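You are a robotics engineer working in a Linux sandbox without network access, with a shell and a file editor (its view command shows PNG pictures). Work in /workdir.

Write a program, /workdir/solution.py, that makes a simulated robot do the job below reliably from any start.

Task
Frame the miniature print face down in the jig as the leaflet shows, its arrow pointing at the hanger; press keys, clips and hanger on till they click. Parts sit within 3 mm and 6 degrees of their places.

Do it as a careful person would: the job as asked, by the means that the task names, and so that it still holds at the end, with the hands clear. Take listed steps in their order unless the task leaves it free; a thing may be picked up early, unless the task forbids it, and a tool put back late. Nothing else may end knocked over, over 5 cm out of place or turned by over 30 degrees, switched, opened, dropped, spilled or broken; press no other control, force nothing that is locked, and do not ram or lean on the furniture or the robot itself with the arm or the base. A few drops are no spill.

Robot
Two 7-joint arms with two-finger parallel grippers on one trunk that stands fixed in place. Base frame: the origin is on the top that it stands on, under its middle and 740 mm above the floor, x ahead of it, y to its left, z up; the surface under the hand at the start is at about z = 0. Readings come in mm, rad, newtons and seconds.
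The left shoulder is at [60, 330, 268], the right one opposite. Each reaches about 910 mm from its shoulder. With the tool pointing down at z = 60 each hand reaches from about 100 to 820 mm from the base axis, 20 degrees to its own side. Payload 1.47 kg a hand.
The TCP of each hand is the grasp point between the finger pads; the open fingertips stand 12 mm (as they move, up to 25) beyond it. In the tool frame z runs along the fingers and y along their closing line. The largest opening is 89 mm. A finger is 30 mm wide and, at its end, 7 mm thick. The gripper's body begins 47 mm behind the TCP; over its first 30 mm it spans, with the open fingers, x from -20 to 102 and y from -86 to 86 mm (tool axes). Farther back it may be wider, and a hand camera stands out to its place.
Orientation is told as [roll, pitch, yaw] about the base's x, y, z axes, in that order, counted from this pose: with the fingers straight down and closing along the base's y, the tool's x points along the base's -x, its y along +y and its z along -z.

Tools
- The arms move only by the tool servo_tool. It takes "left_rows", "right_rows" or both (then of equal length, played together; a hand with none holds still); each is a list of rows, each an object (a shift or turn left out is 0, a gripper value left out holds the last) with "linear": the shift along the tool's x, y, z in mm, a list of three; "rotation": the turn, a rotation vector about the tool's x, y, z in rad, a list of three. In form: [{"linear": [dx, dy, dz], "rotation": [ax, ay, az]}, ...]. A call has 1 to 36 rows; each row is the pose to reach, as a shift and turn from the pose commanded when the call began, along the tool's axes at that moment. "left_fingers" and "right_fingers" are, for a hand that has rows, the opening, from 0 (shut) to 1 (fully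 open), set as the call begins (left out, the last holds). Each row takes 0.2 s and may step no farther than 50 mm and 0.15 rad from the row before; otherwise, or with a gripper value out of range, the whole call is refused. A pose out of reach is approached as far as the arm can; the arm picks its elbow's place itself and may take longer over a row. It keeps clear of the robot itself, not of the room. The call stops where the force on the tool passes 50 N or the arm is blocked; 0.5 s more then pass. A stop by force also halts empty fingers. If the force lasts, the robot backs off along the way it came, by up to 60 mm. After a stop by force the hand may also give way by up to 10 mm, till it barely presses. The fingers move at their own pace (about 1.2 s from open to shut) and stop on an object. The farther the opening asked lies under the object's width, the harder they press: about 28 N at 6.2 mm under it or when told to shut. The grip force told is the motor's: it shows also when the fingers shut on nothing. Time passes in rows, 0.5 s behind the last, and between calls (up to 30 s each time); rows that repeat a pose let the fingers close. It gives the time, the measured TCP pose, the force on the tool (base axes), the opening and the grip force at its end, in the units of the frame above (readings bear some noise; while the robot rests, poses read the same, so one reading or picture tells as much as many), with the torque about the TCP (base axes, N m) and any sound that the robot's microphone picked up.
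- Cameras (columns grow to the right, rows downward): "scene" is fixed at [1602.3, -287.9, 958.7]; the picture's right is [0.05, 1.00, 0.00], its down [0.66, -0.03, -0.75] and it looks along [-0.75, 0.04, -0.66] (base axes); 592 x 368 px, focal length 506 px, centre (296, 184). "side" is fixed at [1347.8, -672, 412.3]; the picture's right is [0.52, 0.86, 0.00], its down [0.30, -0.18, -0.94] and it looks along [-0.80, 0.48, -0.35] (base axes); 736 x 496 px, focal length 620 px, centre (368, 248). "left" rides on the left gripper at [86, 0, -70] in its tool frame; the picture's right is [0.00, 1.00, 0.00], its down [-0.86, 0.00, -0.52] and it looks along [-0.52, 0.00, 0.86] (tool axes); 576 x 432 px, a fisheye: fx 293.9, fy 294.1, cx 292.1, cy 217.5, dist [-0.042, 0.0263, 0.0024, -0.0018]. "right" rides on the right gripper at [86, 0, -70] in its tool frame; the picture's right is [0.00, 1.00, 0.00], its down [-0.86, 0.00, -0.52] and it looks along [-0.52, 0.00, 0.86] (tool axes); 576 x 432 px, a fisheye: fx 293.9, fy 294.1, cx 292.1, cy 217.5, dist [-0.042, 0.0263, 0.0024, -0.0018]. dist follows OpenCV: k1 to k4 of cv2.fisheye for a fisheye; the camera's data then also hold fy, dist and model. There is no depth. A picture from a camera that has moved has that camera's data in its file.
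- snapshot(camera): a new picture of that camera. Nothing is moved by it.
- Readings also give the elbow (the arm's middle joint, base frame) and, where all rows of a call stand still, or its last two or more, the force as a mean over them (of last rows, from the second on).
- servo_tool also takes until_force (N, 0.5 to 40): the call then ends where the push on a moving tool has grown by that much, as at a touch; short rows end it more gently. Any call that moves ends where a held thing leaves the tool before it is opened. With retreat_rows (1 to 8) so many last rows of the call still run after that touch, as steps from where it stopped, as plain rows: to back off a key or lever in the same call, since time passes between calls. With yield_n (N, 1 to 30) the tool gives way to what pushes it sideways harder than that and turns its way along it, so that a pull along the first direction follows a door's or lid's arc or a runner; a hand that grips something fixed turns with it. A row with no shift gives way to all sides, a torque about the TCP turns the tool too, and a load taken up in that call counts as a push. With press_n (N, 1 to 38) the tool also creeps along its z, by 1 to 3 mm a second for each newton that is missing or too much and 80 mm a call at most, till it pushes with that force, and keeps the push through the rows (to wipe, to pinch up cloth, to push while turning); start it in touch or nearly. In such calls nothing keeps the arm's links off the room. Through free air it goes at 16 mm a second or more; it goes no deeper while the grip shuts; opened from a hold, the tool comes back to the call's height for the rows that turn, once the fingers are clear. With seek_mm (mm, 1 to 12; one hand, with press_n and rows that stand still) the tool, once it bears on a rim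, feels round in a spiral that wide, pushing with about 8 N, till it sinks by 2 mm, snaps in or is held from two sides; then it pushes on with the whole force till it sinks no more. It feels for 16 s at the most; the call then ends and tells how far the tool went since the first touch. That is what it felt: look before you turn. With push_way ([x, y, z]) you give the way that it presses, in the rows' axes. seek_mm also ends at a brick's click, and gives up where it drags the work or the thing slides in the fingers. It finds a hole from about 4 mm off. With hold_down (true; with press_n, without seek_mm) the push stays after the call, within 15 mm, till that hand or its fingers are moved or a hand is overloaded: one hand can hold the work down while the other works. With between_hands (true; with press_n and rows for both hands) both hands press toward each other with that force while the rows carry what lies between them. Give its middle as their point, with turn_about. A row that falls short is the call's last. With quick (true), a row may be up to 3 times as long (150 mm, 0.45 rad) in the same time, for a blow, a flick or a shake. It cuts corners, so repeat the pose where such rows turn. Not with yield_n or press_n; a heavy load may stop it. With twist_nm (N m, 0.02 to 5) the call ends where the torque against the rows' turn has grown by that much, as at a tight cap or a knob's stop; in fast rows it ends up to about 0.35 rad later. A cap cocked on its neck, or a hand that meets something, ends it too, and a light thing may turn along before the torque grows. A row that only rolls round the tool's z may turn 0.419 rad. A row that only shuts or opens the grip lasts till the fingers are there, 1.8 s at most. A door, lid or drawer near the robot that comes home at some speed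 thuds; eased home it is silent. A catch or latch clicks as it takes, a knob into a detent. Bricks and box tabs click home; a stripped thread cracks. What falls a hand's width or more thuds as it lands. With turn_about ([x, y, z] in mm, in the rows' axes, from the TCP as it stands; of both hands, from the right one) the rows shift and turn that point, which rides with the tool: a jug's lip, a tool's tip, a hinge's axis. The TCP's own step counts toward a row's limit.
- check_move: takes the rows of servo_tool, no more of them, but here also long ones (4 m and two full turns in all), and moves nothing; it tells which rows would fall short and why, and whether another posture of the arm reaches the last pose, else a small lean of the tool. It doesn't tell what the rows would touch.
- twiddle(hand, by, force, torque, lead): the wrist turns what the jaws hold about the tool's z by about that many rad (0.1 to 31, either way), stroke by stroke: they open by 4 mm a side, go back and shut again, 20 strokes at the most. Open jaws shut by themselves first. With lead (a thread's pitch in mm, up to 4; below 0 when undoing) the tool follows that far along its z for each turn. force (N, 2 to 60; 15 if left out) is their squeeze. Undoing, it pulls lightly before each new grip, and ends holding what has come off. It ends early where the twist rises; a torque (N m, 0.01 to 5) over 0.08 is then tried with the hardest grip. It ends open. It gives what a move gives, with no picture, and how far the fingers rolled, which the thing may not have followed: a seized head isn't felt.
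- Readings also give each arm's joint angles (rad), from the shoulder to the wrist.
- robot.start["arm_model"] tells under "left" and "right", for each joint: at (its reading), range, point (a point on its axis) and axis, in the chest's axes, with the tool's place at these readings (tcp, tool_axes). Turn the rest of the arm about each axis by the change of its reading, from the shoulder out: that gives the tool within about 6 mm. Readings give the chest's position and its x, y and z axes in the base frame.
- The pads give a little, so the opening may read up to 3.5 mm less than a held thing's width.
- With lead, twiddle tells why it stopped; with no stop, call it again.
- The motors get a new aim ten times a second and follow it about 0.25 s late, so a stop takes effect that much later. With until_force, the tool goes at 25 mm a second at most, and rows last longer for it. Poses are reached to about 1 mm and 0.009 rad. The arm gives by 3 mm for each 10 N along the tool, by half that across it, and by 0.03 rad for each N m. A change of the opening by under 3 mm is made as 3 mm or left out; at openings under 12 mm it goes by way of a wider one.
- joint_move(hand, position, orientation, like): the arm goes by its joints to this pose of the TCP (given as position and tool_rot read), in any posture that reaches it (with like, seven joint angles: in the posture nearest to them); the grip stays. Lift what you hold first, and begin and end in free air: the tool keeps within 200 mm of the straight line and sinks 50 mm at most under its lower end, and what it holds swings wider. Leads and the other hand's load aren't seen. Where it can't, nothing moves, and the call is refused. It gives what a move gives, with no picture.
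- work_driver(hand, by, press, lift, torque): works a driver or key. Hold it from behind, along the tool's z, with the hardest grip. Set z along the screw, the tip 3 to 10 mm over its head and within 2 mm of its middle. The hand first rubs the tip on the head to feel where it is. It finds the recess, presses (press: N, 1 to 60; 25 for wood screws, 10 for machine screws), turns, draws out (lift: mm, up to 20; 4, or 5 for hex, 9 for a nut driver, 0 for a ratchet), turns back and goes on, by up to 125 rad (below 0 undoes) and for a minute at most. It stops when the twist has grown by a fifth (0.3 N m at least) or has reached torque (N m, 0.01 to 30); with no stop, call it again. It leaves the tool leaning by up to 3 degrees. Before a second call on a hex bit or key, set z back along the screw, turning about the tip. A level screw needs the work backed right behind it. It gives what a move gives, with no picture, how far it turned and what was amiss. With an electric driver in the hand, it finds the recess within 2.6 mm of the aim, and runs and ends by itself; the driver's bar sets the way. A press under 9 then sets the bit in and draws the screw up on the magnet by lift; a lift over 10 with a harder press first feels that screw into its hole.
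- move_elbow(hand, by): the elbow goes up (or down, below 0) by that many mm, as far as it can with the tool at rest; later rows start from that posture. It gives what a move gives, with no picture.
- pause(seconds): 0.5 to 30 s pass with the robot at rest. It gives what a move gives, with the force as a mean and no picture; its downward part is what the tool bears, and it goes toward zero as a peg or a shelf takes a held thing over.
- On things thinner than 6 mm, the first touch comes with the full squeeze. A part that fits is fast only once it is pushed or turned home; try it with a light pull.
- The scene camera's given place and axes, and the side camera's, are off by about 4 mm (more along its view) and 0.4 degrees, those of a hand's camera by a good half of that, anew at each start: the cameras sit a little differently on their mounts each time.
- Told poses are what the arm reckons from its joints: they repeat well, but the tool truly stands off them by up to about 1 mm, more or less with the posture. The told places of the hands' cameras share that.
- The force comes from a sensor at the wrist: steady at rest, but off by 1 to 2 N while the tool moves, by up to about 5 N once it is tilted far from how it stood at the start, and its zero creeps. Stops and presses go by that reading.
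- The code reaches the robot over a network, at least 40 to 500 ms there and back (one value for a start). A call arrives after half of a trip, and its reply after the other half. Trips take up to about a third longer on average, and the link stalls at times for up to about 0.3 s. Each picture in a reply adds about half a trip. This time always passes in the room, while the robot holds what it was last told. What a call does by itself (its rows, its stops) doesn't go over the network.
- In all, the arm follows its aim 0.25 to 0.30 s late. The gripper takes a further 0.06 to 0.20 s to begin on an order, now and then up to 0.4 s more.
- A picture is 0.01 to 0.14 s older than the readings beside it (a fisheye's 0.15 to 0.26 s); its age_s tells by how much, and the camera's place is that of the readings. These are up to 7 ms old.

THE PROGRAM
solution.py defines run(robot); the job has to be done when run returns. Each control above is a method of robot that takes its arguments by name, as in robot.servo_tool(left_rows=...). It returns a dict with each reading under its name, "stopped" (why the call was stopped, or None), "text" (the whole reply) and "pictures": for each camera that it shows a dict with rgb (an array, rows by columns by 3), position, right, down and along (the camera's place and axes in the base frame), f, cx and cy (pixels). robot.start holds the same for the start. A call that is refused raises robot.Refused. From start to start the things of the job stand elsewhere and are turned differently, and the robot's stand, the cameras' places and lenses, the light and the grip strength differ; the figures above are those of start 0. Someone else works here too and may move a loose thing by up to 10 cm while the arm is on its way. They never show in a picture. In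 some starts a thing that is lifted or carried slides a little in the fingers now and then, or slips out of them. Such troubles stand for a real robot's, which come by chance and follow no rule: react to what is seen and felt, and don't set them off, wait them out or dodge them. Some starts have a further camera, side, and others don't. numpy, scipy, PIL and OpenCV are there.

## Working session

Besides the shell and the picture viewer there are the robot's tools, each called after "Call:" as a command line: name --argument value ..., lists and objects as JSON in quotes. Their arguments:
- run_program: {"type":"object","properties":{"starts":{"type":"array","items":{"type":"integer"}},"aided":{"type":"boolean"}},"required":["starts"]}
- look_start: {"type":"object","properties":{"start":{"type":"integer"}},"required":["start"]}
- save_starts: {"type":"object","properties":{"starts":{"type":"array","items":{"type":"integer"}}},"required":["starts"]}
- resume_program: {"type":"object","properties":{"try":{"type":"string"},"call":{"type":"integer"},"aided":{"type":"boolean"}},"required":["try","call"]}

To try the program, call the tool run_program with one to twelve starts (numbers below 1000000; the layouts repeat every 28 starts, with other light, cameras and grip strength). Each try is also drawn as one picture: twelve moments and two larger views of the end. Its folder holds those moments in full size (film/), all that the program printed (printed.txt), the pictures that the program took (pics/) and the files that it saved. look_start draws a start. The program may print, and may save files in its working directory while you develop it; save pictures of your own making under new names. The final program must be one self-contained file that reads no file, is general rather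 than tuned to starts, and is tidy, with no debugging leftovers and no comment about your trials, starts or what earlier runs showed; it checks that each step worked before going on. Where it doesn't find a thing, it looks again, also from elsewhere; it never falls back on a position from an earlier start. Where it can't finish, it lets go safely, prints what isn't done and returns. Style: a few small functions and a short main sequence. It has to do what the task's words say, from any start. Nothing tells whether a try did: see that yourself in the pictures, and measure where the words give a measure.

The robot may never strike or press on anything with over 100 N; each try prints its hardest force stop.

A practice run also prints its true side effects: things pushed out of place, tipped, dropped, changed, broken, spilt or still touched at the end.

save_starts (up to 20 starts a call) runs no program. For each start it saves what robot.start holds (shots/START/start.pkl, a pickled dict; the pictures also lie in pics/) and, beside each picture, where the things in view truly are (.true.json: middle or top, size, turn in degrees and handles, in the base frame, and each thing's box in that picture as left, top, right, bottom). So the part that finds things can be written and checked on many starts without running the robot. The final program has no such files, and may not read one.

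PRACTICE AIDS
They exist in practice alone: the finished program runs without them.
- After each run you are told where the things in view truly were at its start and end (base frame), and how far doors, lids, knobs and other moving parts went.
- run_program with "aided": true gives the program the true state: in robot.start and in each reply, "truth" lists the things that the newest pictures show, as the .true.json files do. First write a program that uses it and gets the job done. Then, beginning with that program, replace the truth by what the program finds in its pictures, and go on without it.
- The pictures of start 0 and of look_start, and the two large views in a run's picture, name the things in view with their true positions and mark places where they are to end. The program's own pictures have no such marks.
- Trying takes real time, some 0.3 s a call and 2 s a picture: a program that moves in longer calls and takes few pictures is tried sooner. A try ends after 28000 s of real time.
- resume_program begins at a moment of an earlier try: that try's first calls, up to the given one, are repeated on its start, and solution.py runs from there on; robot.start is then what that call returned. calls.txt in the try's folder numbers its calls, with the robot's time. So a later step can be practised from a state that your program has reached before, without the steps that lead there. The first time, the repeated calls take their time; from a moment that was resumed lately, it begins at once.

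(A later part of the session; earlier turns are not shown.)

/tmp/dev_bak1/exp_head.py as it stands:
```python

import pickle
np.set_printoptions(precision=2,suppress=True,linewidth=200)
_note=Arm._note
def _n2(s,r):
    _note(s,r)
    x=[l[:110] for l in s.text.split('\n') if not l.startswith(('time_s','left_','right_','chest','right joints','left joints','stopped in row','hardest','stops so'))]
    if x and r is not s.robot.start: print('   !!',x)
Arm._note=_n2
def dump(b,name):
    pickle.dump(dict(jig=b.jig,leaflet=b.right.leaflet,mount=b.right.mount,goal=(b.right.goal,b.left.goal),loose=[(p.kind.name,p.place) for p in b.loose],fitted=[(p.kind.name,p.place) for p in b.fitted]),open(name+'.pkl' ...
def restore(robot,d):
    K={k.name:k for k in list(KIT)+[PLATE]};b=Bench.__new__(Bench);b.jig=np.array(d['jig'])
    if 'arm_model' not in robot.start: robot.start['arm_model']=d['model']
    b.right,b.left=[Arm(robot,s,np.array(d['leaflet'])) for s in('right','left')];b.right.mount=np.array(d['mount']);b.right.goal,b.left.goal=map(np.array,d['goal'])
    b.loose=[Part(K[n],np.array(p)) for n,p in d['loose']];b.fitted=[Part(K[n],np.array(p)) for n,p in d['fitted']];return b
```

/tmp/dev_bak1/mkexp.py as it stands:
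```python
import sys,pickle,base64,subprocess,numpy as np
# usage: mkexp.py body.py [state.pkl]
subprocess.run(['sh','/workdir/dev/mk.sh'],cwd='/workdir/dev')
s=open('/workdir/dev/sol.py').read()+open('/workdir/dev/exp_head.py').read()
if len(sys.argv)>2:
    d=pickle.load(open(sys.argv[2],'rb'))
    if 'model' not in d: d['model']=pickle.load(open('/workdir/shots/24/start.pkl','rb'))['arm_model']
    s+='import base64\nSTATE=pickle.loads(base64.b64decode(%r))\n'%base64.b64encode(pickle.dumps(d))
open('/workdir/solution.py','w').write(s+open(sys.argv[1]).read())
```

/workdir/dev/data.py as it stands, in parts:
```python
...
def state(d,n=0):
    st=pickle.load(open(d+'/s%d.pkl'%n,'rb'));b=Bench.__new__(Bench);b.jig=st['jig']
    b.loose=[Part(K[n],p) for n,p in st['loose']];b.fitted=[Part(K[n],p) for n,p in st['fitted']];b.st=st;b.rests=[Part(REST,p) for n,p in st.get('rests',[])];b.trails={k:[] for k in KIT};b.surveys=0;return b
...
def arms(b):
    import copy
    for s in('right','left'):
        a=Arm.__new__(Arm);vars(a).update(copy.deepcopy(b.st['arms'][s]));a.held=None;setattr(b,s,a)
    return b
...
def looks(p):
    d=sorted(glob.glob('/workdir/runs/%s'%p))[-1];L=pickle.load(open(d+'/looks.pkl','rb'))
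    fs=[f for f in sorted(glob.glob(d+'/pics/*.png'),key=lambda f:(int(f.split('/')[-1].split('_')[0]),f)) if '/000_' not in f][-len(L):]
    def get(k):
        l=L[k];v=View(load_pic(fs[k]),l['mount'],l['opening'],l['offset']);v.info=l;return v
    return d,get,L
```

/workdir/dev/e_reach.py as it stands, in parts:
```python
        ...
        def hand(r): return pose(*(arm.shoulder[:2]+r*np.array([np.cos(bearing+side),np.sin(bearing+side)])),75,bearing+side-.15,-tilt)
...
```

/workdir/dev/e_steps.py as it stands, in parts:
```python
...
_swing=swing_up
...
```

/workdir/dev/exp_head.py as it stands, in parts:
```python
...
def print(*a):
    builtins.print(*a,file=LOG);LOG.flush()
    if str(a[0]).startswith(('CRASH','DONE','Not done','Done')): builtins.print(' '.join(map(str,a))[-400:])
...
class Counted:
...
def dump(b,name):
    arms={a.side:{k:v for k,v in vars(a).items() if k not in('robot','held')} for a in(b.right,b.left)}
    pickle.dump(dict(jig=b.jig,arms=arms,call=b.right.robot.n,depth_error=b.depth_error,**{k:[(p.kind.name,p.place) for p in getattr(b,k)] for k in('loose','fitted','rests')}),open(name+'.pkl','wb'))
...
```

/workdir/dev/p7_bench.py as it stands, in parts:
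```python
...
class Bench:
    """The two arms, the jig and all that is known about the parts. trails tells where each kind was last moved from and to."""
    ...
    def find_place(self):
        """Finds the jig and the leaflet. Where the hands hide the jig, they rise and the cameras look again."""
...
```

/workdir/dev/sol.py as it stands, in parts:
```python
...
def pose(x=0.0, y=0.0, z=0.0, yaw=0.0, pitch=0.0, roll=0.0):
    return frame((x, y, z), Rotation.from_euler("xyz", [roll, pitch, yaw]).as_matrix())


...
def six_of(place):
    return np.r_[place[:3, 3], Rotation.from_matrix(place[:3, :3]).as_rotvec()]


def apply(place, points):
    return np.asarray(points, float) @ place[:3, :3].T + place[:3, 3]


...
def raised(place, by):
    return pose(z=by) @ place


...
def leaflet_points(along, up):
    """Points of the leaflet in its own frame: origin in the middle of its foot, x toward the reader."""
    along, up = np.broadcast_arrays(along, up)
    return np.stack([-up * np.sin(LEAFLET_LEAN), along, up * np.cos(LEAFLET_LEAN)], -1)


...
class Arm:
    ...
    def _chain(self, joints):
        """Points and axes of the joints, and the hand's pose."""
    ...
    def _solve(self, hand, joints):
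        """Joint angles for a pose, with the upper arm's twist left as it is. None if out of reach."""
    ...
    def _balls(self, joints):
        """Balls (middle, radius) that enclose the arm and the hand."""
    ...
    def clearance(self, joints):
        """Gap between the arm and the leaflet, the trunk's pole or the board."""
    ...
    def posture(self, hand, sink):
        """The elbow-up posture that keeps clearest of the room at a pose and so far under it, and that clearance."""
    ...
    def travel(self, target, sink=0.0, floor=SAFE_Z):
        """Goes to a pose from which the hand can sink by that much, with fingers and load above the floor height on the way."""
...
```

```bash
cd /workdir/dev; cat p8_steps.py p9_main.py; cat e_steps.py mkexp.py sm.py tr.py data.py looks.py ed.py
```

```text
# ---------------------------------------------------------------- bringing parts to their seats

FRAME_TOP = BOARD_Z + PLATE_H + RAIL_H


def either_way(seat):
    return [seat, seat @ pose(yaw=np.pi)]


def line_up(bench, held, seats, gap):
    """Brings the held part over the handiest seat, by pictures that show it together with the frame. Returns that seat."""
    arm, kind, origin = held.arm, held.part.kind, bench.jig
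    if kind in RAILS + (KEY,):
        guide = merged(bench.frame_parts(RAILS if kind is KEY else RAILS + (PLATE,)), origin)
    else:
        guide = merged([Part(Kind("frame", FRAME, None), raised(origin, PLATE_H))], origin)
    seat = inv(origin) @ min(seats, key=lambda seat: awkwardness(arm, held.hand_for(seat)))
    arm.travel(held.hand_for(raised(origin @ seat, gap + 4)), gap + 4)
    for tries in range(5):
        held.check()
        view = arm.look()
        if not held.locate(view):
            raise Trouble("the %s has slipped in the fingers" % kind.name)
        place = view.hand @ held.in_hand
        base = fit([view], guide, origin, (2.5, 2.5, 0.5, 0, 0, 0.012), [(kind.shape, place)])
        origin = base.place
        miss = six_of(inv(raised(origin @ seat, gap)) @ place)
        print('  line', '%.2f/%d' % (base.support, base.count), 'base', six_of(inv(bench.jig) @ origin)[[0, 1, 2, 5]] * [1, 1, 1, 57], 'miss', miss * [1, 1, 1, 57, 57, 57])
        if base.support < 0.5:
            raise Trouble("the frame is not as it was left")
        if tries == 4 or (tries and max(abs(miss[0]), abs(miss[1]) + abs(miss[5]) * kind.shape.radius / 2) < 0.4):
            break
        arm.correct(held.hand_for(raised(origin @ seat, gap)))
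    return origin @ seat


def lay_rail(bench, kind, seat):
    """Lowers the rail past its neighbours' mitres, then between the jig's corners."""
    held = take(bench, kind, [seat])
    arm, goal = held.arm, line_up(bench, held, [seat], RAIL_H + 5)
    arm.glide(held.hand_for(goal @ pose(0, -2, RAIL_H + 3)))
    arm.touch_down(10)
    for x, y in ((0, 0.9), (1.3, 1.3), (-1.3, 1.3), (0, 2.2), (2.4, 1.3), (-2.4, 1.3)):
        arm.glide(held.hand_for(goal @ pose(x, y, 11)), speed=60, hold=1)
        arm.touch_down(12.5)
        print('  lower', x, y, held.height_over(goal), six_of(inv(goal) @ held.place())[:2])
        if held.height_over(goal) < 2:
            break
    else:
        raise Trouble("the rail doesn't go into the jig")
    arm.glide(held.hand_for(goal @ pose(0, -0.5)), speed=20, hold=1)
    held.release()


def put_on(bench, kind, seat):
    """Lowers a key into its pocket, or a clip or the hanger onto the pins, feeling round where it meets a rim."""
    seats = [seat] if kind is CLIP else either_way(seat)
    held = take(bench, kind, seats)
    arm, goal = held.arm, line_up(bench, held, seats, kind.shape.height + 4 if kind is KEY else 10)
    lowest = max(arm.hand[2, 3] - held.height_over(goal), FRAME_TOP + tip_depth(held.width))
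    arm.touch_down(arm.hand[2, 3] - lowest + 1)
    print('  down', arm.hand[2, 3] - lowest, six_of(inv(goal) @ held.place())[:2])
    if arm.hand[2, 3] > lowest + 2.2:
        arm.press(6)
    if arm.hand[2, 3] > lowest + 2.2:
        arm.glide(arm.goal, hold=5, press_n=8, seek_mm=3)
        print('  seek', arm.hand[2, 3] - lowest, six_of(inv(goal) @ held.place())[:2], arm.stopped)
        arm.press(6)
    if arm.hand[2, 3] > lowest + 2.2 and not arm.clicks:
        raise Trouble("the %s doesn't go into its place" % kind.name)
    held.release()


TAKING = grip_at(-20, 0, -3.0, 55)
OVER, HANGING = pose(z=2, roll=np.pi), pose(pitch=np.pi / 2)


def meeting_place(bench, given):
    """Where the hands can meet with most room: the print stands upright there, its face toward the left hand."""
    places = [pose(x, y, z, turn) @ frame((0, 0, 0), np.c_[(0, 0, 1), (1, 0, 0), (0, 1, 0)])
              for x, y, z, turn in product((380, 440), (0, 60), (170, 220), (0, -0.4))]
    return max(places, key=lambda place: min(bench.left.room(given.hand_for(place)), bench.right.room(place @ OVER @ TAKING.hand),
                                             bench.right.room(place @ OVER @ raised(TAKING.hand, 70))))


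def swing_up(arm, hand):
    """Goes to a pose with the fingers level, by way of one with the fingers down."""
    arm.travel(hand @ pose(z=40) @ HANGING)
    if not arm.glide(hand, hold=2):
        raise Trouble("the %s arm was stopped on its way" % arm.side)
    print('  swung', arm.joints, arm.clearance(arm.joints), six_of(inv(hand) @ arm.hand))


def turn_print_over(bench):
    """The left hand lifts the print and offers its back to the right hand."""
    left, right = bench.left, bench.right
    given = take(bench, FACE_UP)
    if given.in_hand[0, 0] < 0:
        given.in_hand = given.in_hand @ pose(yaw=np.pi)
    place = meeting_place(bench, given)
    print('  meet', place[:3, 3])
    swing_up(left, given.hand_for(place))
    given.check()
    place = place @ OVER
    swing_up(right, place @ raised(TAKING.hand, 70))
    for gap in (30, 0):
        seen = fit([right.look()], PRINT.shape, place, (6, 5, 5, 0.03, 0.03, 0.03))
        print('  offered %.2f' % seen.support, six_of(inv(place) @ seen.place) * [1, 1, 1, 57, 57, 57])
        if seen.support < 0.45:
            raise Trouble("the print is not in the left hand")
        place = seen.place
        right.glide(place @ raised(TAKING.hand, gap), speed=50, opening=67, hold=3)
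    shut_on(right, PRINT, 55)
    held = Held(right, Part(PRINT, place), inv(right.hand) @ place, 55)
    held.check()
    given.release(7)
    left.glide(left.goal @ pose(z=70))
    left.glide(left.goal @ pose(z=60) @ HANGING)
    left.travel(LEFT_PARK, floor=100)
    right.glide(right.goal @ HANGING)
    print('  after', left.joints, right.joints)
    return held


def lay_sheet(bench, kind, seat):
    """Lowers a sheet into the frame as far as the fingers go. The print's arrow and the backing's pins point the same way."""
    seats = either_way(seat)
    face_up = kind is PRINT and not any(part.kind is PRINT for part in bench.loose)
    held = turn_print_over(bench) if face_up else take(bench, kind, seats)
    if kind in (PRINT, BACKING):
        held.check()
        view = held.arm.look()
        if kind is PRINT and shows_picture(view, view.hand @ held.in_hand):
            raise Trouble("the print is face up")
        held.in_hand, seats = inv(view.hand) @ top_end(kind, view, view.hand @ held.in_hand), [seat]
    arm, goal = held.arm, line_up(bench, held, seats, FRAME_TOP - seat[2, 3] + 4)
    arm.touch_down(arm.hand[2, 3] - tip_depth(held.width) - FRAME_TOP + 1)
    print('  lower', arm.hand[2, 3] - tip_depth(held.width) - FRAME_TOP, six_of(inv(goal) @ held.place())[:2])
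    held.release(3)


# ---------------------------------------------------------------- seating and checking them

def back_off(arm):
    """Raises the empty hand straight up from the frame and opens it."""
    arm.glide(pose(*arm.goal[:2, 3], FRAME_TOP + 55, yaw_of(arm.goal)))
    arm.glide(raised(arm.goal, 15), opening=FULL_OPEN, hold=7)


def inspect(bench, kind, seat):
    """Backs off and checks that a part lies in its seat. Returns its pose."""
    back_off(bench.right)
    others = [(other.kind.shape, other.place) for other in bench.frame_parts(RAILS)]
    spread = (3, 3, 2, 0.02, 0.02, 0.4 if kind is CLIP else 3 / kind.shape.radius)
    view = bench.right.look()
    found = fit([view], kind.shape, seat, spread, others)
    if kind is KEY:
        dark = read(key_colour(*tints(view, bench.jig)), view.project(footprint(Part(KEY, raised(seat, KEY.shape.height)), 1.0)))
        print('  dark', dark.mean())
        found.support *= dark.mean() > 0.4
    miss = six_of(inv(seat) @ found.place)
    print('  result', kind.name, '%.2f/%d' % (found.support, found.count), miss * [1, 1, 1, 57, 57, 57])
    if found.support < 0.5 or abs(miss[:3]).max() > (2.5 if kind in RAILS else 4):
        raise Trouble("the %s is not in its place" % kind.name)
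    return found.place


def press_home(bench, kind, seat):
    """Presses on a key, a clip or the hanger with the shut fingertips till it clicks."""
    arm = bench.right
    top = pose(*seat[:2, 3], seat[2, 3] + kind.shape.height + tip_depth(0), yaw_of(arm.goal))
    for aside in (0, 2, -2):
        if arm.clicks:
            break
        arm.shift(z=top[2, 3] + 14 - arm.hand[2, 3])
        arm.glide(raised(top, 14) @ pose(y=aside), opening=0, hold=3 + int(arm.opening / 14))
        arm.touch_down(16)
        print('  top', (arm.hand - top)[:3, 3])
        if (arm.hand - top)[2, 3] > (9 if kind is KEY else 5):
            raise Trouble("the %s stands too high to be pressed" % kind.name)
        arm.press(14, 22, 30, 38, 38)
    back_off(arm)
    if not arm.clicks:
        inspect(bench, kind, seat)
        bench.flaws.append("a %s didn't click" % kind.name)


def aim_clip(bench, seat, slack):
    """Turns a clip on its pin till its tongue points straight inward."""
    arm = bench.right
    for _ in range(3):
        place = inspect(bench, CLIP, seat)
        error = wrap(yaw_of(place) - yaw_of(seat))
        if abs(error) < slack:
            return True
        hand = pose(*place[:2, 3], seat[2, 3] + 5 + tip_depth(12), yaw_of(arm.goal) + error)
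        arm.glide(raised(hand, 20), opening=20, hold=6)
        arm.glide(hand, speed=25, until_force=4, hold=1)
        shut_on(arm, CLIP, 12)
        arm.glide(arm.goal @ pose(yaw=-error), hold=3, twist_nm=0.4)
        print('  turned', error * 57, arm.stopped, arm.squeeze, arm.opening)
        arm.set_opening(20)
    return False


def fasten_clip(bench, kind, seat):
    aim_clip(bench, seat, 0.04)
    press_home(bench, kind, seat)
    if not aim_clip(bench, seat, 0.07):
        bench.flaws.append("a clip may stand askew")


def lies_flat(bench, kind, seat):
    """Feels with the open fingers whether both ends of a sheet lie at its depth in the frame."""
    arm, top = bench.right, seat[2, 3] + kind.shape.prisms[0][2] + tip_depth(FULL_OPEN) - 0.9
    probe = min(either_way(pose(*seat[:2, 3], top, yaw_of(seat) + np.pi / 2)), key=lambda hand: awkwardness(arm, hand))
    back_off(arm)
    arm.travel(raised(probe, 25), 25, FRAME_TOP + 15)
    arm.touch_down(arm.hand[2, 3] - top + 4)
    gap = arm.hand[2, 3] - top - bench.depth_error
    print('  probe', gap, bench.depth_error)
    back_off(arm)
    if gap < (-2.2 if kind in (PANE, BACKING) else -1.1):
        raise Trouble("the %s is not in the frame" % kind.name)
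    bench.depth_error += gap * (gap < 2.5)
    return gap < 2.5


def tuck_in(arm, seat):
    """Wipes along the frame's back toward the opening from all four sides, for a sheet that hangs on its rim."""
    arm.set_opening(0)
    for x, y, way in ((22, 28, np.pi / 2), (-22, -28, -np.pi / 2), (60.5, -20, 0), (-60.5, 20, np.pi)):
        rim = pose(*apply(seat, (x, y, 0))[:2], FRAME_TOP + tip_depth(0), yaw_of(seat) + way)
        hand = min(either_way(rim @ pose(7 + 14, 0, 14, np.pi / 2)), key=lambda hand: awkwardness(arm, hand))
        arm.travel(hand, floor=FRAME_TOP + 20)
        arm.touch_down(16)
        arm.shift(*(rim[:3, 0] * -15.5), speed=15, until_force=8, hold=1)
        print('  tuck', apply(inv(rim), arm.hand[:3, 3]), arm.stopped)
        arm.shift(z=20)


def seat_sheet(bench, kind, seat):
    for _ in range(2):
        if lies_flat(bench, kind, seat):
            return
        bench.right.look()  # DEBUG
        tuck_in(bench.right, seat)
    if not lies_flat(bench, kind, seat):
        raise Trouble("the %s hangs on the frame's rim" % kind.name)


# ---------------------------------------------------------------- the job

TRIES_PER_STEP = 6
STEPS = ([(kind, seat, lay_rail, inspect) for kind, seat in RAIL_SEATS]
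         + [(KEY, seat, put_on, press_home) for seat in KEY_SEATS]
         + [(kind, seat, lay_sheet, seat_sheet) for kind, seat in SHEET_SEATS.items()]
         + [(CLIP, seat, put_on, fasten_clip) for seat in CLIP_SEATS]
         + [(HANGER, HANGER_SEAT, put_on, press_home)])


def steps_left(bench):
    return [step for step in STEPS
            if not any(part.kind is step[0] and apart(part.place, bench.jig @ step[1]) < 1 for part in bench.fitted)]


def lost_over(arm, seat):
    """Whether the hand has just lost its part right over the seat, so that it may have fallen into place."""
    if not arm.held or arm.held.still_held():
        return False
    miss = inv(seat) @ arm.hand @ arm.held.in_hand
    return np.hypot(*miss[:2, 3]) < 6 and miss[2, 3] < 40 and abs(yaw_of(miss @ miss)) < 0.2


def fit_part(bench, kind, seat, bring, finish):
    arm, seat = bench.right, bench.jig @ seat
    arm.clicks = 0
    try:
        bring(bench, kind, seat)
    except Trouble:
        if not lost_over(arm, seat):
            raise
        print('  lost over the seat')
        arm.held.release()
    bench.trails[kind].append(seat)
    finish(bench, kind, seat)
    bench.fitted.append(Part(kind, seat))


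def let_go(bench):
    """Frees both hands: what they still hold is laid on the board."""
    for arm in (bench.left, bench.right):
        if arm.held and not arm.held.still_held():
            print('  lost at', arm.held.place()[:3, 3])
            bench.trails[arm.held.part.kind.family].append(arm.held.place())
            arm.load, arm.held = FINGERTIPS, None
        if tilt_of(arm.hand) > 1.2:
            arm.glide(arm.goal @ pose(z=60) @ HANGING)
        arm.shift(z=max(0, 110 - arm.hand[2, 3]))
    for arm in (bench.left, bench.right):
        if arm.held:
            put_down(bench, arm.held)
        arm.set_opening(FULL_OPEN)
        if arm is bench.left and apart(arm.hand, LEFT_PARK) > 20:
            arm.travel(LEFT_PARK, floor=100)


def do_next_step(bench):
    """Fits one more part. After a mishap it frees the hands, looks over the board and tries again."""
    for attempt in range(TRIES_PER_STEP):
        try:
            if attempt:
                let_go(bench)
                tidy(bench)
            return fit_part(bench, *steps_left(bench)[0])
        except (Trouble, bench.robot.Refused) as trouble:
            print("TROUBLE %s" % trouble, bench.robot.n)  # DEBUG
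            bench.right.look()  # DEBUG
            reason = trouble
    raise Trouble(reason)


def give_up(bench):
    """Leaves the hands empty and clear. What can't be brought to a free spot is set down right under the hand."""
    with suppress(Trouble, bench.robot.Refused):
        let_go(bench)
    for arm in (bench.left, bench.right):
        if arm.held:
            arm.touch_down(arm.hand[2, 3])
            arm.held.release()
            arm.shift(z=80)


def run(robot):
    bench = Bench(robot)
    try:
        bench.find_place()
        bench.survey()
        while steps_left(bench):
            do_next_step(bench)
    except (Trouble, robot.Refused) as trouble:
        bench.flaws.append("%s, so these are not fitted: %s" % (trouble, ", ".join(step[0].name for step in steps_left(bench))))
        if bench.fitted:
            give_up(bench)
    for flaw in bench.flaws:
        print("Not done: " + flaw)
FAULTS=globals().get('FAULTS',0);PLAN={};NOW=[0]
def drop(held,why):
    a=held.arm;w=a.opening;print('FAULT',why,held.part.kind.name,np.round(apply(inv(B.jig),(a.hand@held.in_hand)[:3,3])))
    a.set_opening(w+16);a.set_opening(max(w-7,0));raise Trouble('dropped')
_line=line_up
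def line_up(b,held,seats,gap):
    f=PLAN.pop(NOW[0],None);a=held.arm
    if f=='lift': drop(held,f)
    if f=='transit':
        p=a.hand@held.in_hand;u=RNG.uniform(.3,.95);q=pose(*(p[:2,3]*(1-u)+u*seats[0][:2,3]),SAFE_Z+8,yaw_of(p)+RNG.uniform(-.6,.6))
        a.travel(held.hand_for(q));drop(held,f)
    if f=='topple': a.travel(raised(tipping_pose(b,held),25+RNG.uniform(0,30)),25);drop(held,f)
    g=_line(b,held,seats,gap)
    if f=='line': a.shift(*RNG.uniform(-2,2,2),4,hold=1);drop(held,f)
    if f=='offset':
        m=pose(*(RNG.uniform(1.2,3.5,2)*RNG.choice([-1,1],2)*RNG.permutation([1,RNG.choice([0,1])])));print('FAULT offset',m[:2,3]);a.correct(held.hand_for(raised(g@m,gap)))
    if f in('turn','snapped'):
        print('FAULT',f);a.correct(held.hand_for(raised(g@pose(yaw=RNG.choice([-.16,.16])),gap)));SKIP[:]=[1]*(f=='snapped')
    return g
SKIP=[];_aim=aim_clip
def aim_clip(b,seat,slack):
    if SKIP: SKIP.pop();return
    return _aim(b,seat,slack)
_swing=swing_up
def swing_up(arm,hand):
    _swing(arm,hand)
    if PLAN.get(NOW[0])=='hand' and arm.held: PLAN.pop(NOW[0]);drop(arm.held,'hand')
def run(robot):
    global B,RNG
    RNG=np.random.default_rng(int(abs(np.sum(robot.start['pictures']['scene']['position']))*100)+FAULTS)
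    if FAULTS:
        c=lambda x:x[RNG.integers(len(x))]
        PLAN[c([0,1,2,3])]=c(['lift','transit','transit','line']);PLAN[c([4,5,6,7])]=c(['transit','line','topple'])
        s=RNG.permutation([8,9,10,11])
        for k in s[:2]: PLAN[int(k)]=c(['lift','transit','transit','transit','line']+['hand']*3*int(k==10))
        s=RNG.permutation([12,13,14,15]);PLAN[int(s[0])]=c(['snapped','','']);PLAN[c([int(s[1]),16])]=c(['transit','line','topple'])
        print('PLAN',PLAN)
    robot=Counted(robot,STATE['call'] if STATE else 0)
    try:
        if STATE: b=restore(robot,STATE)
        else: b=Bench(robot);b.find_place()
        B=b
        if not STATE or RESURVEY: b.survey()
        while steps_left(b):
            n=NOW[0]=[s is steps_left(b)[0] for s in STEPS].index(True)
            if n>LAST: break
            dump(b,'s%d'%n);print('STEP',n,STEPS[n][0].name,'call',robot.n)
            do_next_step(b)
    except Trouble as e: print('Not done',e)
    except Exception as e: print('CRASH',traceback.format_exc())
    dump(b,'s99')
    try:
        if steps_left(b): give_up(b)
    except Exception as e: print('CRASH',traceback.format_exc())
    print('DONE',len(b.fitted)-1,b.flaws)
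import sys,pickle,base64,subprocess,glob,numpy as np
# usage: mkexp.py body.py [run:step] [NAME=value ...]
subprocess.run(['sh','/workdir/dev/mk.sh'],cwd='/workdir/dev')
s=open('/workdir/dev/sol.py').read()+open('/workdir/dev/exp_head.py').read()+'STATE=None;RESURVEY=0;LAST=99\n'
for a in sys.argv[2:]:
    if '=' in a: s+=a+'\n';continue
    r,n=a.split(':');d=sorted(glob.glob('/workdir/runs/%s'%r))[-1];st=pickle.load(open(d+'/s%s.pkl'%n,'rb'));print('resume',d.split('/')[-1],'at call',st['call'])
    s+='import base64\nSTATE=pickle.loads(base64.b64decode(%r))\n'%base64.b64encode(pickle.dumps(st))
open('/workdir/solution.py','w').write(s+open(sys.argv[1]).read())
import sys,glob,re
# usage: sm.py RUN  - one line per start
for d in sorted(glob.glob('/workdir/runs/%s*'%sys.argv[1]),key=lambda d:int(d.split('start')[1])):
    L=open(d+'/log.txt').read().split('\n');o=[]
    for l in L:
        if l.startswith('STEP'): st=l.split()[1]
        if l.startswith('FAULT'): o.append('[%s %s]'%(st,l.split()[1]))
        elif l.startswith('TROUBLE') and 'dropped' not in l: o.append(re.sub(r' \d+$','',l[8:]).replace('the ','').replace(' is not in fingers',':OUT').replace(' is not where it was',':MOVED'))
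        elif l.startswith('   !!') and 'snap' not in l and 'left the tool' not in l: o.append(l.strip()[3:70])
        elif l.startswith(('  tipped','  tuck','  lost over','  nudge','  refused')): o.append(l.split()[0])
    r=[]
    for x in o:
        if r and r[-1][0]==x: r[-1][1]+=1
        else: r.append([x,1])
    print(d.split('start')[1],[l for l in L if l.startswith('DONE')],'lifts',sum(l.startswith('  grip') for l in L),'surveys',sum(l.startswith('survey') for l in L),'|','; '.join(x+('*%d'%n if n>1 else '') for x,n in r))
import sys,glob
# usage: tr.py run [before] [after] [nth,...]
for d in sorted(glob.glob('/workdir/runs/%s'%sys.argv[1])):
    L=open(d+'/log.txt').read().split('\n');a=int(sys.argv[2]) if len(sys.argv)>2 else 5;b=int(sys.argv[3]) if len(sys.argv)>3 else 2
    out=[]
    for l in L:
        if l.startswith('   #') and out and out[-1].lstrip().startswith('#'): out[-1]='   '+out[-1].split()[0]+' - '+l.strip()
        else: out.append(l)
    T=[i for i,l in enumerate(out) if l.startswith(('TROUBLE','CRASH'))]
    if len(sys.argv)>4: T=[T[int(k)] for k in sys.argv[4].split(',')]
    show=sorted({j for i in T for j in range(max(0,i-a),min(len(out),i+b+1))})
    if show: print('==',d.split('/')[-1])
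    for j in show: print(('' if j-1 in show else '..\n')+' '.join(out[j].split())[:190])
from sol import *
from lib import load_pic,save
import pickle,glob,json,time,sys
np.set_printoptions(precision=2,suppress=True,linewidth=200)
S=np.array([1,1,1,57.3,57.3,57.3])
def rundir(p): return (glob.glob('/workdir/runs/'+p) or sorted(glob.glob('/workdir/runs/%s*'%p)))[-1]
def pics(d,cam='right'):
    return [f for f in sorted(glob.glob(d+'/pics/*_%s.png'%cam),key=lambda f:int(f.split('/')[-1].split('_')[0])) if '/000_' not in f]
def truth(s):
    T={}
    for f in glob.glob(f'/workdir/shots/{s%28}/pics/*.true.json'):
        for t in json.load(open(f))['things']: T[(t['name'],tuple(t['centre']))]=t
    return list(T.values())
K={k.name:k for k in list(KIT)+[PLATE,FACE_UP]+sum(FALLEN.values(),[])}
def state(d,n=0):
    st=pickle.load(open(d+'/s%d.pkl'%n,'rb'));b=Bench.__new__(Bench);b.jig=st['jig']
    b.loose=[Part(K[n],p) for n,p in st['loose']];b.fitted=[Part(K[n],p) for n,p in st['fitted']];b.st=st;b.rests=[Part(REST,p) for n,p in st.get('rests',[])];b.trails={k:[] for k in KIT};b.surveys=0;return b
def view(d,b,f,opening=89,side='right'):
    a=b.st['arms'][side];return View(load_pic(f),a['mount'],opening,np.mean(a['offsets'],0))
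def load(p,a=4,z=14):
    d=rundir(p)
    if glob.glob(d+'/cal.pkl'):
        jig,leaflet,mount=pickle.load(open(d+'/cal.pkl','rb'));b=Bench.__new__(Bench);b.jig=jig;b.loose=[];b.fitted=[Part(PLATE,jig)]
        return b,[View(load_pic(f),mount,89) for f in pics(d)[a:z]]
    b=state(d);return b,[view(d,b,f) for f in pics(d)[a:z]]
def draw(v,shape,place,im=None,k=3,col=(255,0,0)):
    if im is None: im=cv2.resize(v.rgb.astype(np.uint8),None,fx=k,fy=k,interpolation=cv2.INTER_CUBIC)
    e=shape.seen_edges(apply(inv(place),v.place[:3,3]))
    for p in v.project(apply(place,e[:,:3])): cv2.circle(im,tuple(int(x) for x in (p+.5)*k),1,col,-1)
    return im
def crop(v,im,point,r,k=3):
    c=(v.project(np.array([point]))[0]*k).astype(int);return cv2.getRectSubPix(im,(2*r,2*r),(float(c[0]),float(c[1])))
def show(ims,cols=4):
    while len(ims)%cols: ims.append(ims[0]*0)
    cv2.imwrite('/tmp/a.png',np.vstack([np.hstack(ims[i:i+cols]) for i in range(0,len(ims),cols)])[...,::-1])
def arms(b):
    import copy
    for s in('right','left'):
        a=Arm.__new__(Arm);vars(a).update(copy.deepcopy(b.st['arms'][s]));a.held=None;setattr(b,s,a)
    return b
K['rest']=REST
def looks(p):
    d=sorted(glob.glob('/workdir/runs/%s'%p))[-1];L=pickle.load(open(d+'/looks.pkl','rb'))
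    fs=[f for f in sorted(glob.glob(d+'/pics/*.png'),key=lambda f:(int(f.split('/')[-1].split('_')[0]),f)) if '/000_' not in f][-len(L):]
    def get(k):
        l=L[k];v=View(load_pic(fs[k]),l['mount'],l['opening'],l['offset']);v.info=l;return v
    return d,get,L
import sys,glob,cv2,pickle,numpy as np
# usage: looks.py run k1,k2,... [cols] [scale]   (k as in log.txt)
d=sorted(glob.glob('/workdir/runs/%s'%sys.argv[1]))[-1]
def look_files(d):
    L=pickle.load(open(d+'/looks.pkl','rb'))
    fs=[f for f in sorted(glob.glob(d+'/pics/*.png'),key=lambda f:(int(f.split('/')[-1].split('_')[0]),f)) if '/000_' not in f]
    return fs[len(fs)-len(L):],L
fs,L=look_files(d)
ks=[int(k) for k in sys.argv[2].split(',')];c=int(sys.argv[3]) if len(sys.argv)>3 else 3;s=float(sys.argv[4]) if len(sys.argv)>4 else .85
ims=[]
for k in ks:
    im=cv2.resize(cv2.imread(fs[k]),None,fx=s,fy=s,interpolation=cv2.INTER_AREA if s<1 else cv2.INTER_CUBIC);cv2.putText(im,'#%d'%k,(3,14),0,.5,(0,0,255),2);ims.append(im)
while len(ims)%c: ims.append(ims[0]*0)
cv2.imwrite('/tmp/a.png',np.vstack([np.hstack(ims[i:i+c]) for i in range(0,len(ims),c)]));print(len(fs),len(L))
def sub(f,a,b,n=1):
    s=open(f).read();assert a in s,(f,a);open(f,'w').write(s.replace(a,b) if n==0 else s.replace(a,b,n))
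def swap(f,start,end,new):
    s=open(f).read();a=s.index(start);b=s.index(end,a+1) if end else len(s);open(f,'w').write(s[:a]+new+s[b:])
```

```bash
cd /workdir/dev; cat exp_head.py; python3 sm.py 031; grep -n -B6 -A3 '!!' ../runs/031_start2/log.txt | grep -v snap | grep -B6 -A3 -i 'lean' | cut -c1-260 | head -60
```

```text
import pickle,copy,traceback,builtins
np.set_printoptions(precision=2,suppress=True,linewidth=200)
LOG=open('log.txt','w');LOOKS=[];SHORT=[]
def print(*a):
    builtins.print(*a,file=LOG);LOG.flush()
    if str(a[0]).startswith(('CRASH','DONE','Not done','Done')): builtins.print(' '.join(map(str,a))[-400:])
_note=Arm._note
def _n2(s,r):
    _note(s,r)
    x=[l[:130] for l in s.text.split('\n') if not l.startswith(('time_s','left_','right_','chest','right joints','left joints','hardest','stops so','the right tool went')) and 'as much as was asked' not in l and 'it sank and bears' not in l]
    if x and r is not s.robot.start: print('   !!',x)
Arm._note=_n2
_look=Arm.look
def _l2(s):
    v=_look(s);h=s.held
    LOOKS.append(dict(side=s.side,call=s.robot.n,mount=s.mount,opening=s.opening,offset=np.mean(s.offsets,0),kind=h and h.part.kind.name,in_hand=h and h.in_hand,lens={k:x for k,x in v.lens.items() if k!='rgb'}))
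    pickle.dump(LOOKS,open('looks.pkl','wb'));print('   #%d'%(len(LOOKS)-1))
    return v
Arm.look=_l2
class Counted:
    def __init__(s,r,n=0): s.r,s.n,s.start,s.Refused=r,n,r.start,r.Refused
    def __getattr__(s,k):
        def f(**a):
            out=getattr(s.r,k)(**a);s.n+=1;return out
        return f
def dump(b,name):
    arms={a.side:{k:v for k,v in vars(a).items() if k not in('robot','held')} for a in(b.right,b.left)}
    pickle.dump(dict(jig=b.jig,arms=arms,call=b.right.robot.n,depth_error=b.depth_error,**{k:[(p.kind.name,p.place) for p in getattr(b,k)] for k in('loose','fitted','rests')}),open(name+'.pkl','wb'))
def restore(robot,d):
    K={k.name:k for k in list(KIT)+[PLATE,REST,FACE_UP]+sum(FALLEN.values(),[])};b=Bench.__new__(Bench);b.surveys=1;b.flaws=[];b.trails={k:[] for k in KIT};b.robot=robot;b.depth_error=d.get('depth_error',0.);b.jig=np.array(d['jig'])
    for s in('right','left'):
        a=Arm.__new__(Arm);a.clicks=0;vars(a).update(copy.deepcopy(d['arms'][s]));a.robot=robot;a.held=None;setattr(b,s,a)
        if abs(a.joints-robot.start[s+'_joint angles']).max()>.01: a._note(robot.start);a.goal=a.hand
    for k in('loose','fitted','rests'): setattr(b,k,[Part(K[n],np.array(p)) for n,p in d.get(k,[])])
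    return b
2 ['DONE 8 []'] lifts 14 surveys 10 | [0 lift]; ['the right upper arm leant on something, up to 18 N']; ['the right upper arm leant on something, up to 12 N']*2; ['the right upper arm leant on something, up to 20 N']; [6 line]; lost; key stands too high to be pressed; refused; key doesn't go into its place; refused; [8 transit]; pane can't be got at*5
4 ['DONE 17 ["a key didn\'t click"]'] lifts 33 surveys 14 | short rail:OUT; [3 line]; lost; [4 topple]; tipped; [8 transit]; right arm was stopped on its way; [10 hand]; ['heard: thud']; right arm was stopped on its way; [16 transit]; fallen hanger:MOVED; fallen hanger:OUT
7 ['DONE 7 []'] lifts 12 surveys 9 | [0 transit]; [7 transit]; backing:OUT; no key is in sight and free*4
8 ["DONE 17 ['a clip may stand askew']"] lifts 27 surveys 9 | [0 transit]; fallen clip:OUT; [5 line]; lost; key stands too high to be pressed; key doesn't go into its place; [10 transit]; [11 line]; lost; [12 snapped]; refused; [14 topple]
9 ['DONE 17 ["a key didn\'t click"]'] lifts 26 surveys 8 | [3 transit]; [7 topple]; tipped; [10 line]; lost; [11 lift]; [12 line]; lost; clip is not in its place; tipped
11 ['DONE 17 []'] lifts 28 surveys 11 | [2 line]; lost; short rail is not in its place; [5 line]; lost; key stands too high to be pressed; key doesn't go into its place; [9 transit]; [11 transit]; refused; [13 topple]
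13 ['DONE 17 ["a key didn\'t click", \'a clip may stand askew\']'] lifts 28 surveys 10 | long rail:MOVED; [0 transit]; [4 transit]; fingers met something beside backing; [10 line]; lost; [11 lift]; [12 snapped]; [15 line]; lost; clip is not in its place; tipped
19 ["DONE 17 ['a clip may stand askew']"] lifts 27 surveys 9 | [3 transit]; key has slipped in fingers; ['the right upper arm leant on something, up to 13 N']; ['the right upper arm leant on something, up to 12 N']; ['the right upper arm leant on something, up to 8 N']; ['the right upper arm leant on something, up to 15 N']; ['the right upper arm leant on something, up to 17 N']; ['the right upper arm leant on something, up to 14 N']; ['the right upper arm leant on something, up to 13 N']; ['right hand out of reach, approached as far as the arm can: row 3 ; refused; [7 topple]; refused; tipped; [10 hand]; ['heard: thud']; [11 transit]; [12 snapped]; [16 line]; lost
86-  held  0.92 [ 0.04 -0.    0.03  0.   -0.03  0.01] 0.92 [ 0.02 -0.    0.    0.   -0.01  0.01]
87-  line 0.87/749 base [ 0.77 -0.37  0.5  -0.  ] miss [ 0.16  0.36  0.43  0.02 -0.02  0.06]
88-  lower 0 0.9 0.014496659791571886 [0.   1.06]
89-   #44
90-  result short rail 0.89/203 [-0.52 -0.48  0.5   0.26 -0.26 -0.04]
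91-STEP 3 short rail call 178
92:   !! ['the right upper arm leant on something, up to 18 N']
93:   !! ['the right upper arm leant on something, up to 12 N']
94:   !! ['the right upper arm leant on something, up to 12 N']
95-   #45
96-  pick short rail support 0.92 [0.48 0.53 0.08 0.  ] cost 8.4 tilt 0.0 width 30 twist -0.946
97:   !! ['the right upper arm leant on something, up to 20 N']
98-  grip 29.9 26.6 [-0.09 -0.26 -0.28] twist -0.915
99-   #46
100-  held  0.93 [-0.08  0.15  0.18  0.   -0.06 -0.01] 0.92 [-0.14  0.16  0.27  0.   -0.02 -0.02]
```

```bash
cd /workdir/dev; grep -n -B8 -A8 -i 'lean' ../runs/031_start19/log.txt | cut -c1-260 | head -70; cat e_reach.py
```

```text
227-   #95
228-  held  0.58 [-0.04 -0.   -0.05 -0.   -0.05  0.1 ] 0.56 [-0.16  0.02 -0.19 -0.   -0.12  0.07]
229-  line 0.82/729 base [-1.13  0.58  0.03  0.15] miss [-0.28  0.23  0.04  0.06 -0.06  0.14]
230-  down 0.012500000000002842 [-0.41 -0.05]
231-  top [ 0.7  -0.27  0.4 ]
232-   !! ['heard: snap']
233-  press 14 [ 616.1 -238.6   65.2] [-0.8  0.3 13.7]
234-STEP 7 key call 429
235:   !! ['the right upper arm leant on something, up to 13 N']
236:   !! ['the right upper arm leant on something, up to 12 N']
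237:   !! ['the right upper arm leant on something, up to 8 N']
238-   #96
239-  pick key support 0.86 [ 0.04  0.43 -0.02 -0.  ] cost 5.0 tilt 0.0 width 11 twist -0.929
240:   !! ['the right upper arm leant on something, up to 15 N']
241:   !! ['the right upper arm leant on something, up to 17 N']
242:   !! ['the right upper arm leant on something, up to 14 N']
243-  grip 11.9 17.2 [0.34 1.4  0.83] twist -0.897
244:   !! ['the right upper arm leant on something, up to 13 N']
245-   #97
246-  held  0.92 [ 0.31  0.32 -0.22  0.    0.17 -0.05] 0.92 [ 0.56  0.3  -0.72  0.    0.84 -0.05]
247-   !! ['right hand out of reach, approached as far as the arm can: row 3 (row 3: the arm is stretched; short by 8.0 mm and 0.0 rad)']
248-  refused 2 [ 0.21  1.22 -0.83  0.39  0.77  1.64  0.73] [ 0.74  0.68  0.    0.96 -1.05  1.94  1.84]
249-FAULT topple key [141.  11.  48.]
250-TROUBLE dropped 444
251-   #98
252-  lost at [ 622.12 -153.73   56.73]
def run(robot):
    robot=Counted(robot);b=Bench(robot);b.find_place();arm=b.right;dump(b,'s0')
    pt=apply(arm.leaflet,leaflet_points(210.,220.))
    vs=views_of(arm,[(pt,yaw_of(arm.leaflet)+t) for t in(0.1,0.7,1.3)],260,0.5);print('views',len(vs))
    corner=apply(arm.leaflet,leaflet_points(210.,310.));bearing=np.arctan2(*(corner-arm.shoulder)[1::-1]);out=[]
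    import __main__
    for twist,side,tilt in((-1.5,0,1.0),(-1.0,-.08,.9),(0,-.08,.7),(-1.75,0,1.0)):
        globals()['TWISTS']=(twist,)
        def hand(r): return pose(*(arm.shoulder[:2]+r*np.array([np.cos(bearing+side),np.sin(bearing+side)])),75,bearing+side-.15,-tilt)
        r=600
        while r<900 and arm.room(hand(r+10))>9: r+=10
        try: arm.travel(hand(r))
        except Trouble as e: print(e);continue
        while r<900:
            r+=7;arm.glide(hand(r),speed=20,hold=1);lean='leant' in arm.text
            out.append((twist,r,lean,arm.joints));print('reach',twist,r,'%.1f'%arm.clearance(arm.joints),arm.joints,lean)
            if lean or arm.stopped or arm.clearance(arm.joints)<-22: break
        arm.glide(hand(r-150),speed=100)
        pickle.dump(out,open('reach.pkl','wb'))
    print('DONE')
```

```bash
cd /workdir/dev; ls ../runs/031_start19 | head -40; sed -n 428,436p ../runs/031_start19/calls.txt | cut -c1-300; grep -n leaflet ../runs/031_start19/log.txt ../runs/031_start2/log.txt; cat t_links.py | head -40
cat > t.py <<'E'
from data import *
for r,n,k,tw in(('031_start19',7,96,-.929),('031_start2',3,45,-.946)):
    d,get,L=looks(r);b=arms(state(d,n));a=b.right;v=get(k)
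    TW=(tw,);import sol;sol.TWISTS=TW
    j,g=a.posture(v.hand,0);print(r,'hand',v.hand[:3,3],j,g)
    j2=a._solve(raised(v.hand,-50),j);print(j2,a.clearance(j2))
    print('leaflet',six_of(a.leaflet)*S,[apply(a.leaflet,leaflet_points(s*210.,310.)) for s in(1,-1)],a.shoulder)
    for jj in(j,j2):
        (sh,_,bend,el,wr,_,fl),(_,side,upper,hinge,fore,_,_),h=a._chain(jj)
        fwd=np.cross(side,upper)
        P=apply(a.leaflet,leaflet_points(np.linspace(-210,210,85),310.))
        Q=np.c_[(P-sh)@side,(P-sh)@fwd,(P-sh)@upper];print(Q[::-1][:14].round(0).tolist(), 'el',(el-sh)@np.c_[side,fwd,upper])
E
python3 t.py
```

```text
calls.txt
film
film.png
log.txt
looks.pkl
pics
printed.txt
s0.pkl
s1.pkl
s10.pkl
s11.pkl
s12.pkl
s13.pkl
s14.pkl
s15.pkl
s16.pkl
s2.pkl
s3.pkl
s4.pkl
s5.pkl
s6.pkl
s7.pkl
s8.pkl
s9.pkl
s99.pkl
solution.py
428 881.5 s servo_tool
429 884.1 s servo_tool
430 887.8 s joint_move
431 889.4 s servo_tool
432 892.0 s servo_tool
433 892.5 s snapshot
434 894.8 s servo_tool
435 897.0 s servo_tool
436 899.4 s servo_tool
../runs/031_start19/log.txt:8:leaflet 2 0.7958903 [-0.27 -0.43 -4.72  0.    0.02 -0.  ]
../runs/031_start2/log.txt:8:leaflet 2 0.91562045 [-7.06  0.4  -4.63  0.    0.02  0.01]
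from t_arm import *
log=pickle.load(open('../runs/013_start13/log.pkl','rb'));d=pickle.load(open('../runs/009_start13/s0.pkl','rb'))
arm=Arm(rob(13),'right',d['leaflet'])
ims=[]
for pic,qr,ql in log:
    v=View(pic);k=1.4 if pic.get('model')=='fisheye' else 2.8
    im=cv2.resize(np.ascontiguousarray(pic['rgb'][...,::-1]),None,fx=k,fy=k,interpolation=cv2.INTER_CUBIC)
    P,A,H=arm._chain(qr);pr=lambda p:np.round((v.project(np.array(p))+.5)*k-.5).astype(np.int32)
    if hasattr(arm,'_balls'):
      for *c,r in arm._balls(qr)[[i for i in range(64) if i%8 in (0,4,7)]+list(range(64,71))]:
        c=np.array(c);w=c-v.place[:3,3];D=np.linalg.norm(w);w/=D;u=np.cross(w,(0,0,1));u/=np.linalg.norm(u);t=np.cross(w,u);a=np.arange(30)[:,None]*np.pi/15
        cv2.polylines(im,[pr(c+r/np.sqrt(max(1-(r/D)**2,.1))*(np.cos(a)*u+np.sin(a)*t))],True,(0,200,0),1,cv2.LINE_AA)
    for p,a in zip(P,A):
        cv2.line(im,*map(tuple,pr([p-60*a,p+60*a])),(0,0,255),1,cv2.LINE_AA);cv2.circle(im,tuple(pr([p])[0]),3,(255,0,0),-1);cv2.circle(im,tuple(pr([p+60*a])[0]),2,(0,0,255),-1)
    e=np.vstack([leaflet_points(np.linspace(-210,210,20),310),leaflet_points(210,np.linspace(310,0,20)),leaflet_points(np.linspace(210,-210,20),0),leaflet_points(-210,np.linspace(0,310,20))])
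    cv2.polylines(im,[pr(apply(d['leaflet'],e))],True,(255,0,255),1,cv2.LINE_AA)
    if k>2:
        c=pr([P[3]])[0];x=int(np.clip(c[0]-403,0,im.shape[1]-806));y=int(np.clip(c[1]-200,0,im.shape[0]-605));im=im[y:y+605,x:x+806]
    ims.append(im[:605,:806])
ims=ims[2:]+ims[:1]
cv2.imwrite('/tmp/a.png',np.vstack([np.hstack(ims[:2]),np.hstack(ims[2:4])]));print(len(log),qr,P,A)
031_start19 hand [ 767.45 -281.57   92.25] [ 0.39  1.23 -0.93  0.75  0.87  1.43  0.62] 17.625312821382735
[ 0.41  1.29 -0.93  0.8   0.91  1.35  0.59] 16.964127555398065
leaflet [ 401.11 -372.66   -4.72   -0.26    0.89   46.28] [array([ 145.49, -336.81,  266.53]), array([ 449.  , -627.12,  265.75])] [  60.13 -329.78  267.9 ]
[[-39.0, 27.0, 71.0], [-44.0, 28.0, 73.0], [-48.0, 28.0, 75.0], [-53.0, 29.0, 77.0], [-57.0, 30.0, 79.0], [-62.0, 30.0, 81.0], [-67.0, 31.0, 83.0], [-71.0, 32.0, 85.0], [-76.0, 32.0, 87.0], [-80.0, 33.0, 88.0], [-85.0, 34.0, 90.0], [-89.0, 34.0, 92.0], [-94.0, 35.0, 94.0], [-99.0, 36.0, 96.0]] el [-42.08  31.48 293.02]
[[-41.0, 22.0, 72.0], [-45.0, 23.0, 74.0], [-50.0, 23.0, 76.0], [-55.0, 24.0, 78.0], [-59.0, 24.0, 79.0], [-64.0, 25.0, 81.0], [-69.0, 25.0, 83.0], [-73.0, 26.0, 85.0], [-78.0, 26.0, 87.0], [-82.0, 27.0, 89.0], [-87.0, 27.0, 90.0], [-92.0, 28.0, 92.0], [-96.0, 28.0, 94.0], [-101.0, 29.0, 96.0]] el [-42.08  31.48 293.02]
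031_start2 hand [ 733.48 -555.6    94.13] [-0.    1.24 -0.95  0.73  0.88  1.44  1.92] 13.384768612758961
[ 0.02  1.3  -0.95  0.79  0.92  1.35  1.89] 12.957579157948004
leaflet [ 387.   -409.74   -4.63   -0.35    1.16   44.23] [array([ 133.81, -363.88,  267.38]), array([ 426.76, -664.84,  266.56])] [  60.03 -330.18  267.9 ]
[[-34.0, 25.0, 70.0], [-37.0, 26.0, 73.0], [-41.0, 27.0, 76.0], [-44.0, 28.0, 79.0], [-48.0, 29.0, 83.0], [-52.0, 30.0, 86.0], [-55.0, 32.0, 89.0], [-59.0, 33.0, 93.0], [-62.0, 34.0, 96.0], [-66.0, 35.0, 99.0], [-69.0, 36.0, 102.0], [-73.0, 37.0, 106.0], [-77.0, 39.0, 109.0], [-80.0, 40.0, 112.0]] el [-42.5   30.75 293.07]
[[-35.0, 20.0, 70.0], [-39.0, 21.0, 73.0], [-43.0, 22.0, 77.0], [-46.0, 23.0, 80.0], [-50.0, 24.0, 83.0], [-54.0, 25.0, 86.0], [-57.0, 26.0, 90.0], [-61.0, 27.0, 93.0], [-65.0, 28.0, 96.0], [-68.0, 28.0, 100.0], [-72.0, 29.0, 103.0], [-76.0, 30.0, 106.0], [-79.0, 31.0, 109.0], [-83.0, 32.0, 113.0]] el [-42.5   30.75 293.07]
```

```bash
cd /workdir/dev; ls -d ../runs/030*; for d in ../runs/030*; do echo $d; grep -v '#' $d/log.txt | cut -c1-170 | awk '/^reach/{t=$2; if(t!=p&&last)print last; last=$0;p=t;next}{print}END{print last}'; done; grep -il 'leant' ../runs/*/log.txt ../runs/*/printed.txt | head -30
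```

```text
../runs/030_start11
../runs/030_start19
../runs/030_start2
../runs/030_start11
views 3
reach -1.5 870 -24.3 [ 0.3   1.76 -1.54  0.68  1.9   0.42 -0.28] False
reach -1.0 859 -25.4 [ 0.23  1.54 -1.07  0.78  1.44  0.36 -0.33] False
   !! ['the right upper arm leant on something, up to 12 N']
   !! ['the right upper arm leant on something, up to 12 N']
no clear way for the right arm
DONE
reach 0 832 -18.7 [-0.2   1.15 -0.01  1.   -0.3   0.31  0.41] True
../runs/030_start19
views 3
reach -1.5 868 -27.3 [ 0.33  1.76 -1.55  0.71  1.95  0.43 -0.31] False
reach -1.0 844 -22.2 [ 0.3   1.46 -0.99  0.93  1.52  0.32 -0.49] False
   !! ['the right upper arm leant on something, up to 6 N']
   !! ['the right upper arm leant on something, up to 6 N']
no clear way for the right arm
DONE
reach 0 824 -19.1 [-0.28  1.11  0.12  1.06 -0.56  0.32  0.56] True
../runs/030_start2
views 3
no clear way for the right arm
no clear way for the right arm
no clear way for the right arm
no clear way for the right arm
DONE

../runs/024_start11/log.txt
../runs/024_start5/log.txt
../runs/027_start0/log.txt
../runs/030_start11/log.txt
../runs/030_start19/log.txt
../runs/031_start19/log.txt
../runs/031_start2/log.txt
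../runs/007_start24/printed.txt
../runs/009_start13/printed.txt
```

```bash
cd /workdir/dev; cat > e_reach.py <<'E'
def run(robot):
    robot=Counted(robot);b=Bench(robot);b.find_place();arm=b.right;dump(b,'s0')
    corner=apply(arm.leaflet,leaflet_points(210.,310.));bearing=np.arctan2(*(corner-arm.shoulder)[1::-1]);out=[];print('corner',corner,bearing)
    def go(j):
        j=np.array(j);arm._swing(j,arm._chain(j)[2],0);lean='leant' in arm.text
        (sh,*_),(_,side,upper,*_),h=arm._chain(arm.joints);q=(corner-sh)@np.c_[side,np.cross(side,upper),upper]
        out.append((lean,arm.joints));print('reach',arm.joints,q,lean);pickle.dump(out,open('reach.pkl','wb'));return lean
    arm.travel(pose(500,-150,350,np.pi))
    for tw in(-1.75,1.75):
      for a in(1.0,.75,.6,.48,.36,.24,.1,-.1):
        j=[bearing+a,.7,tw,.7,0,.6,0];go(j)
        for j2 in np.arange(.95,1.6,.07):
            j[1]=j2
            if arm._balls(np.array(j))[32:,2].min()<345 and tw<0 and a<.7 or go(j): break
        j[1]=.7;go(j);print('next')
    print('DONE')
E
python3 mkexp.py e_reach.py
```

```text
(no output)
```

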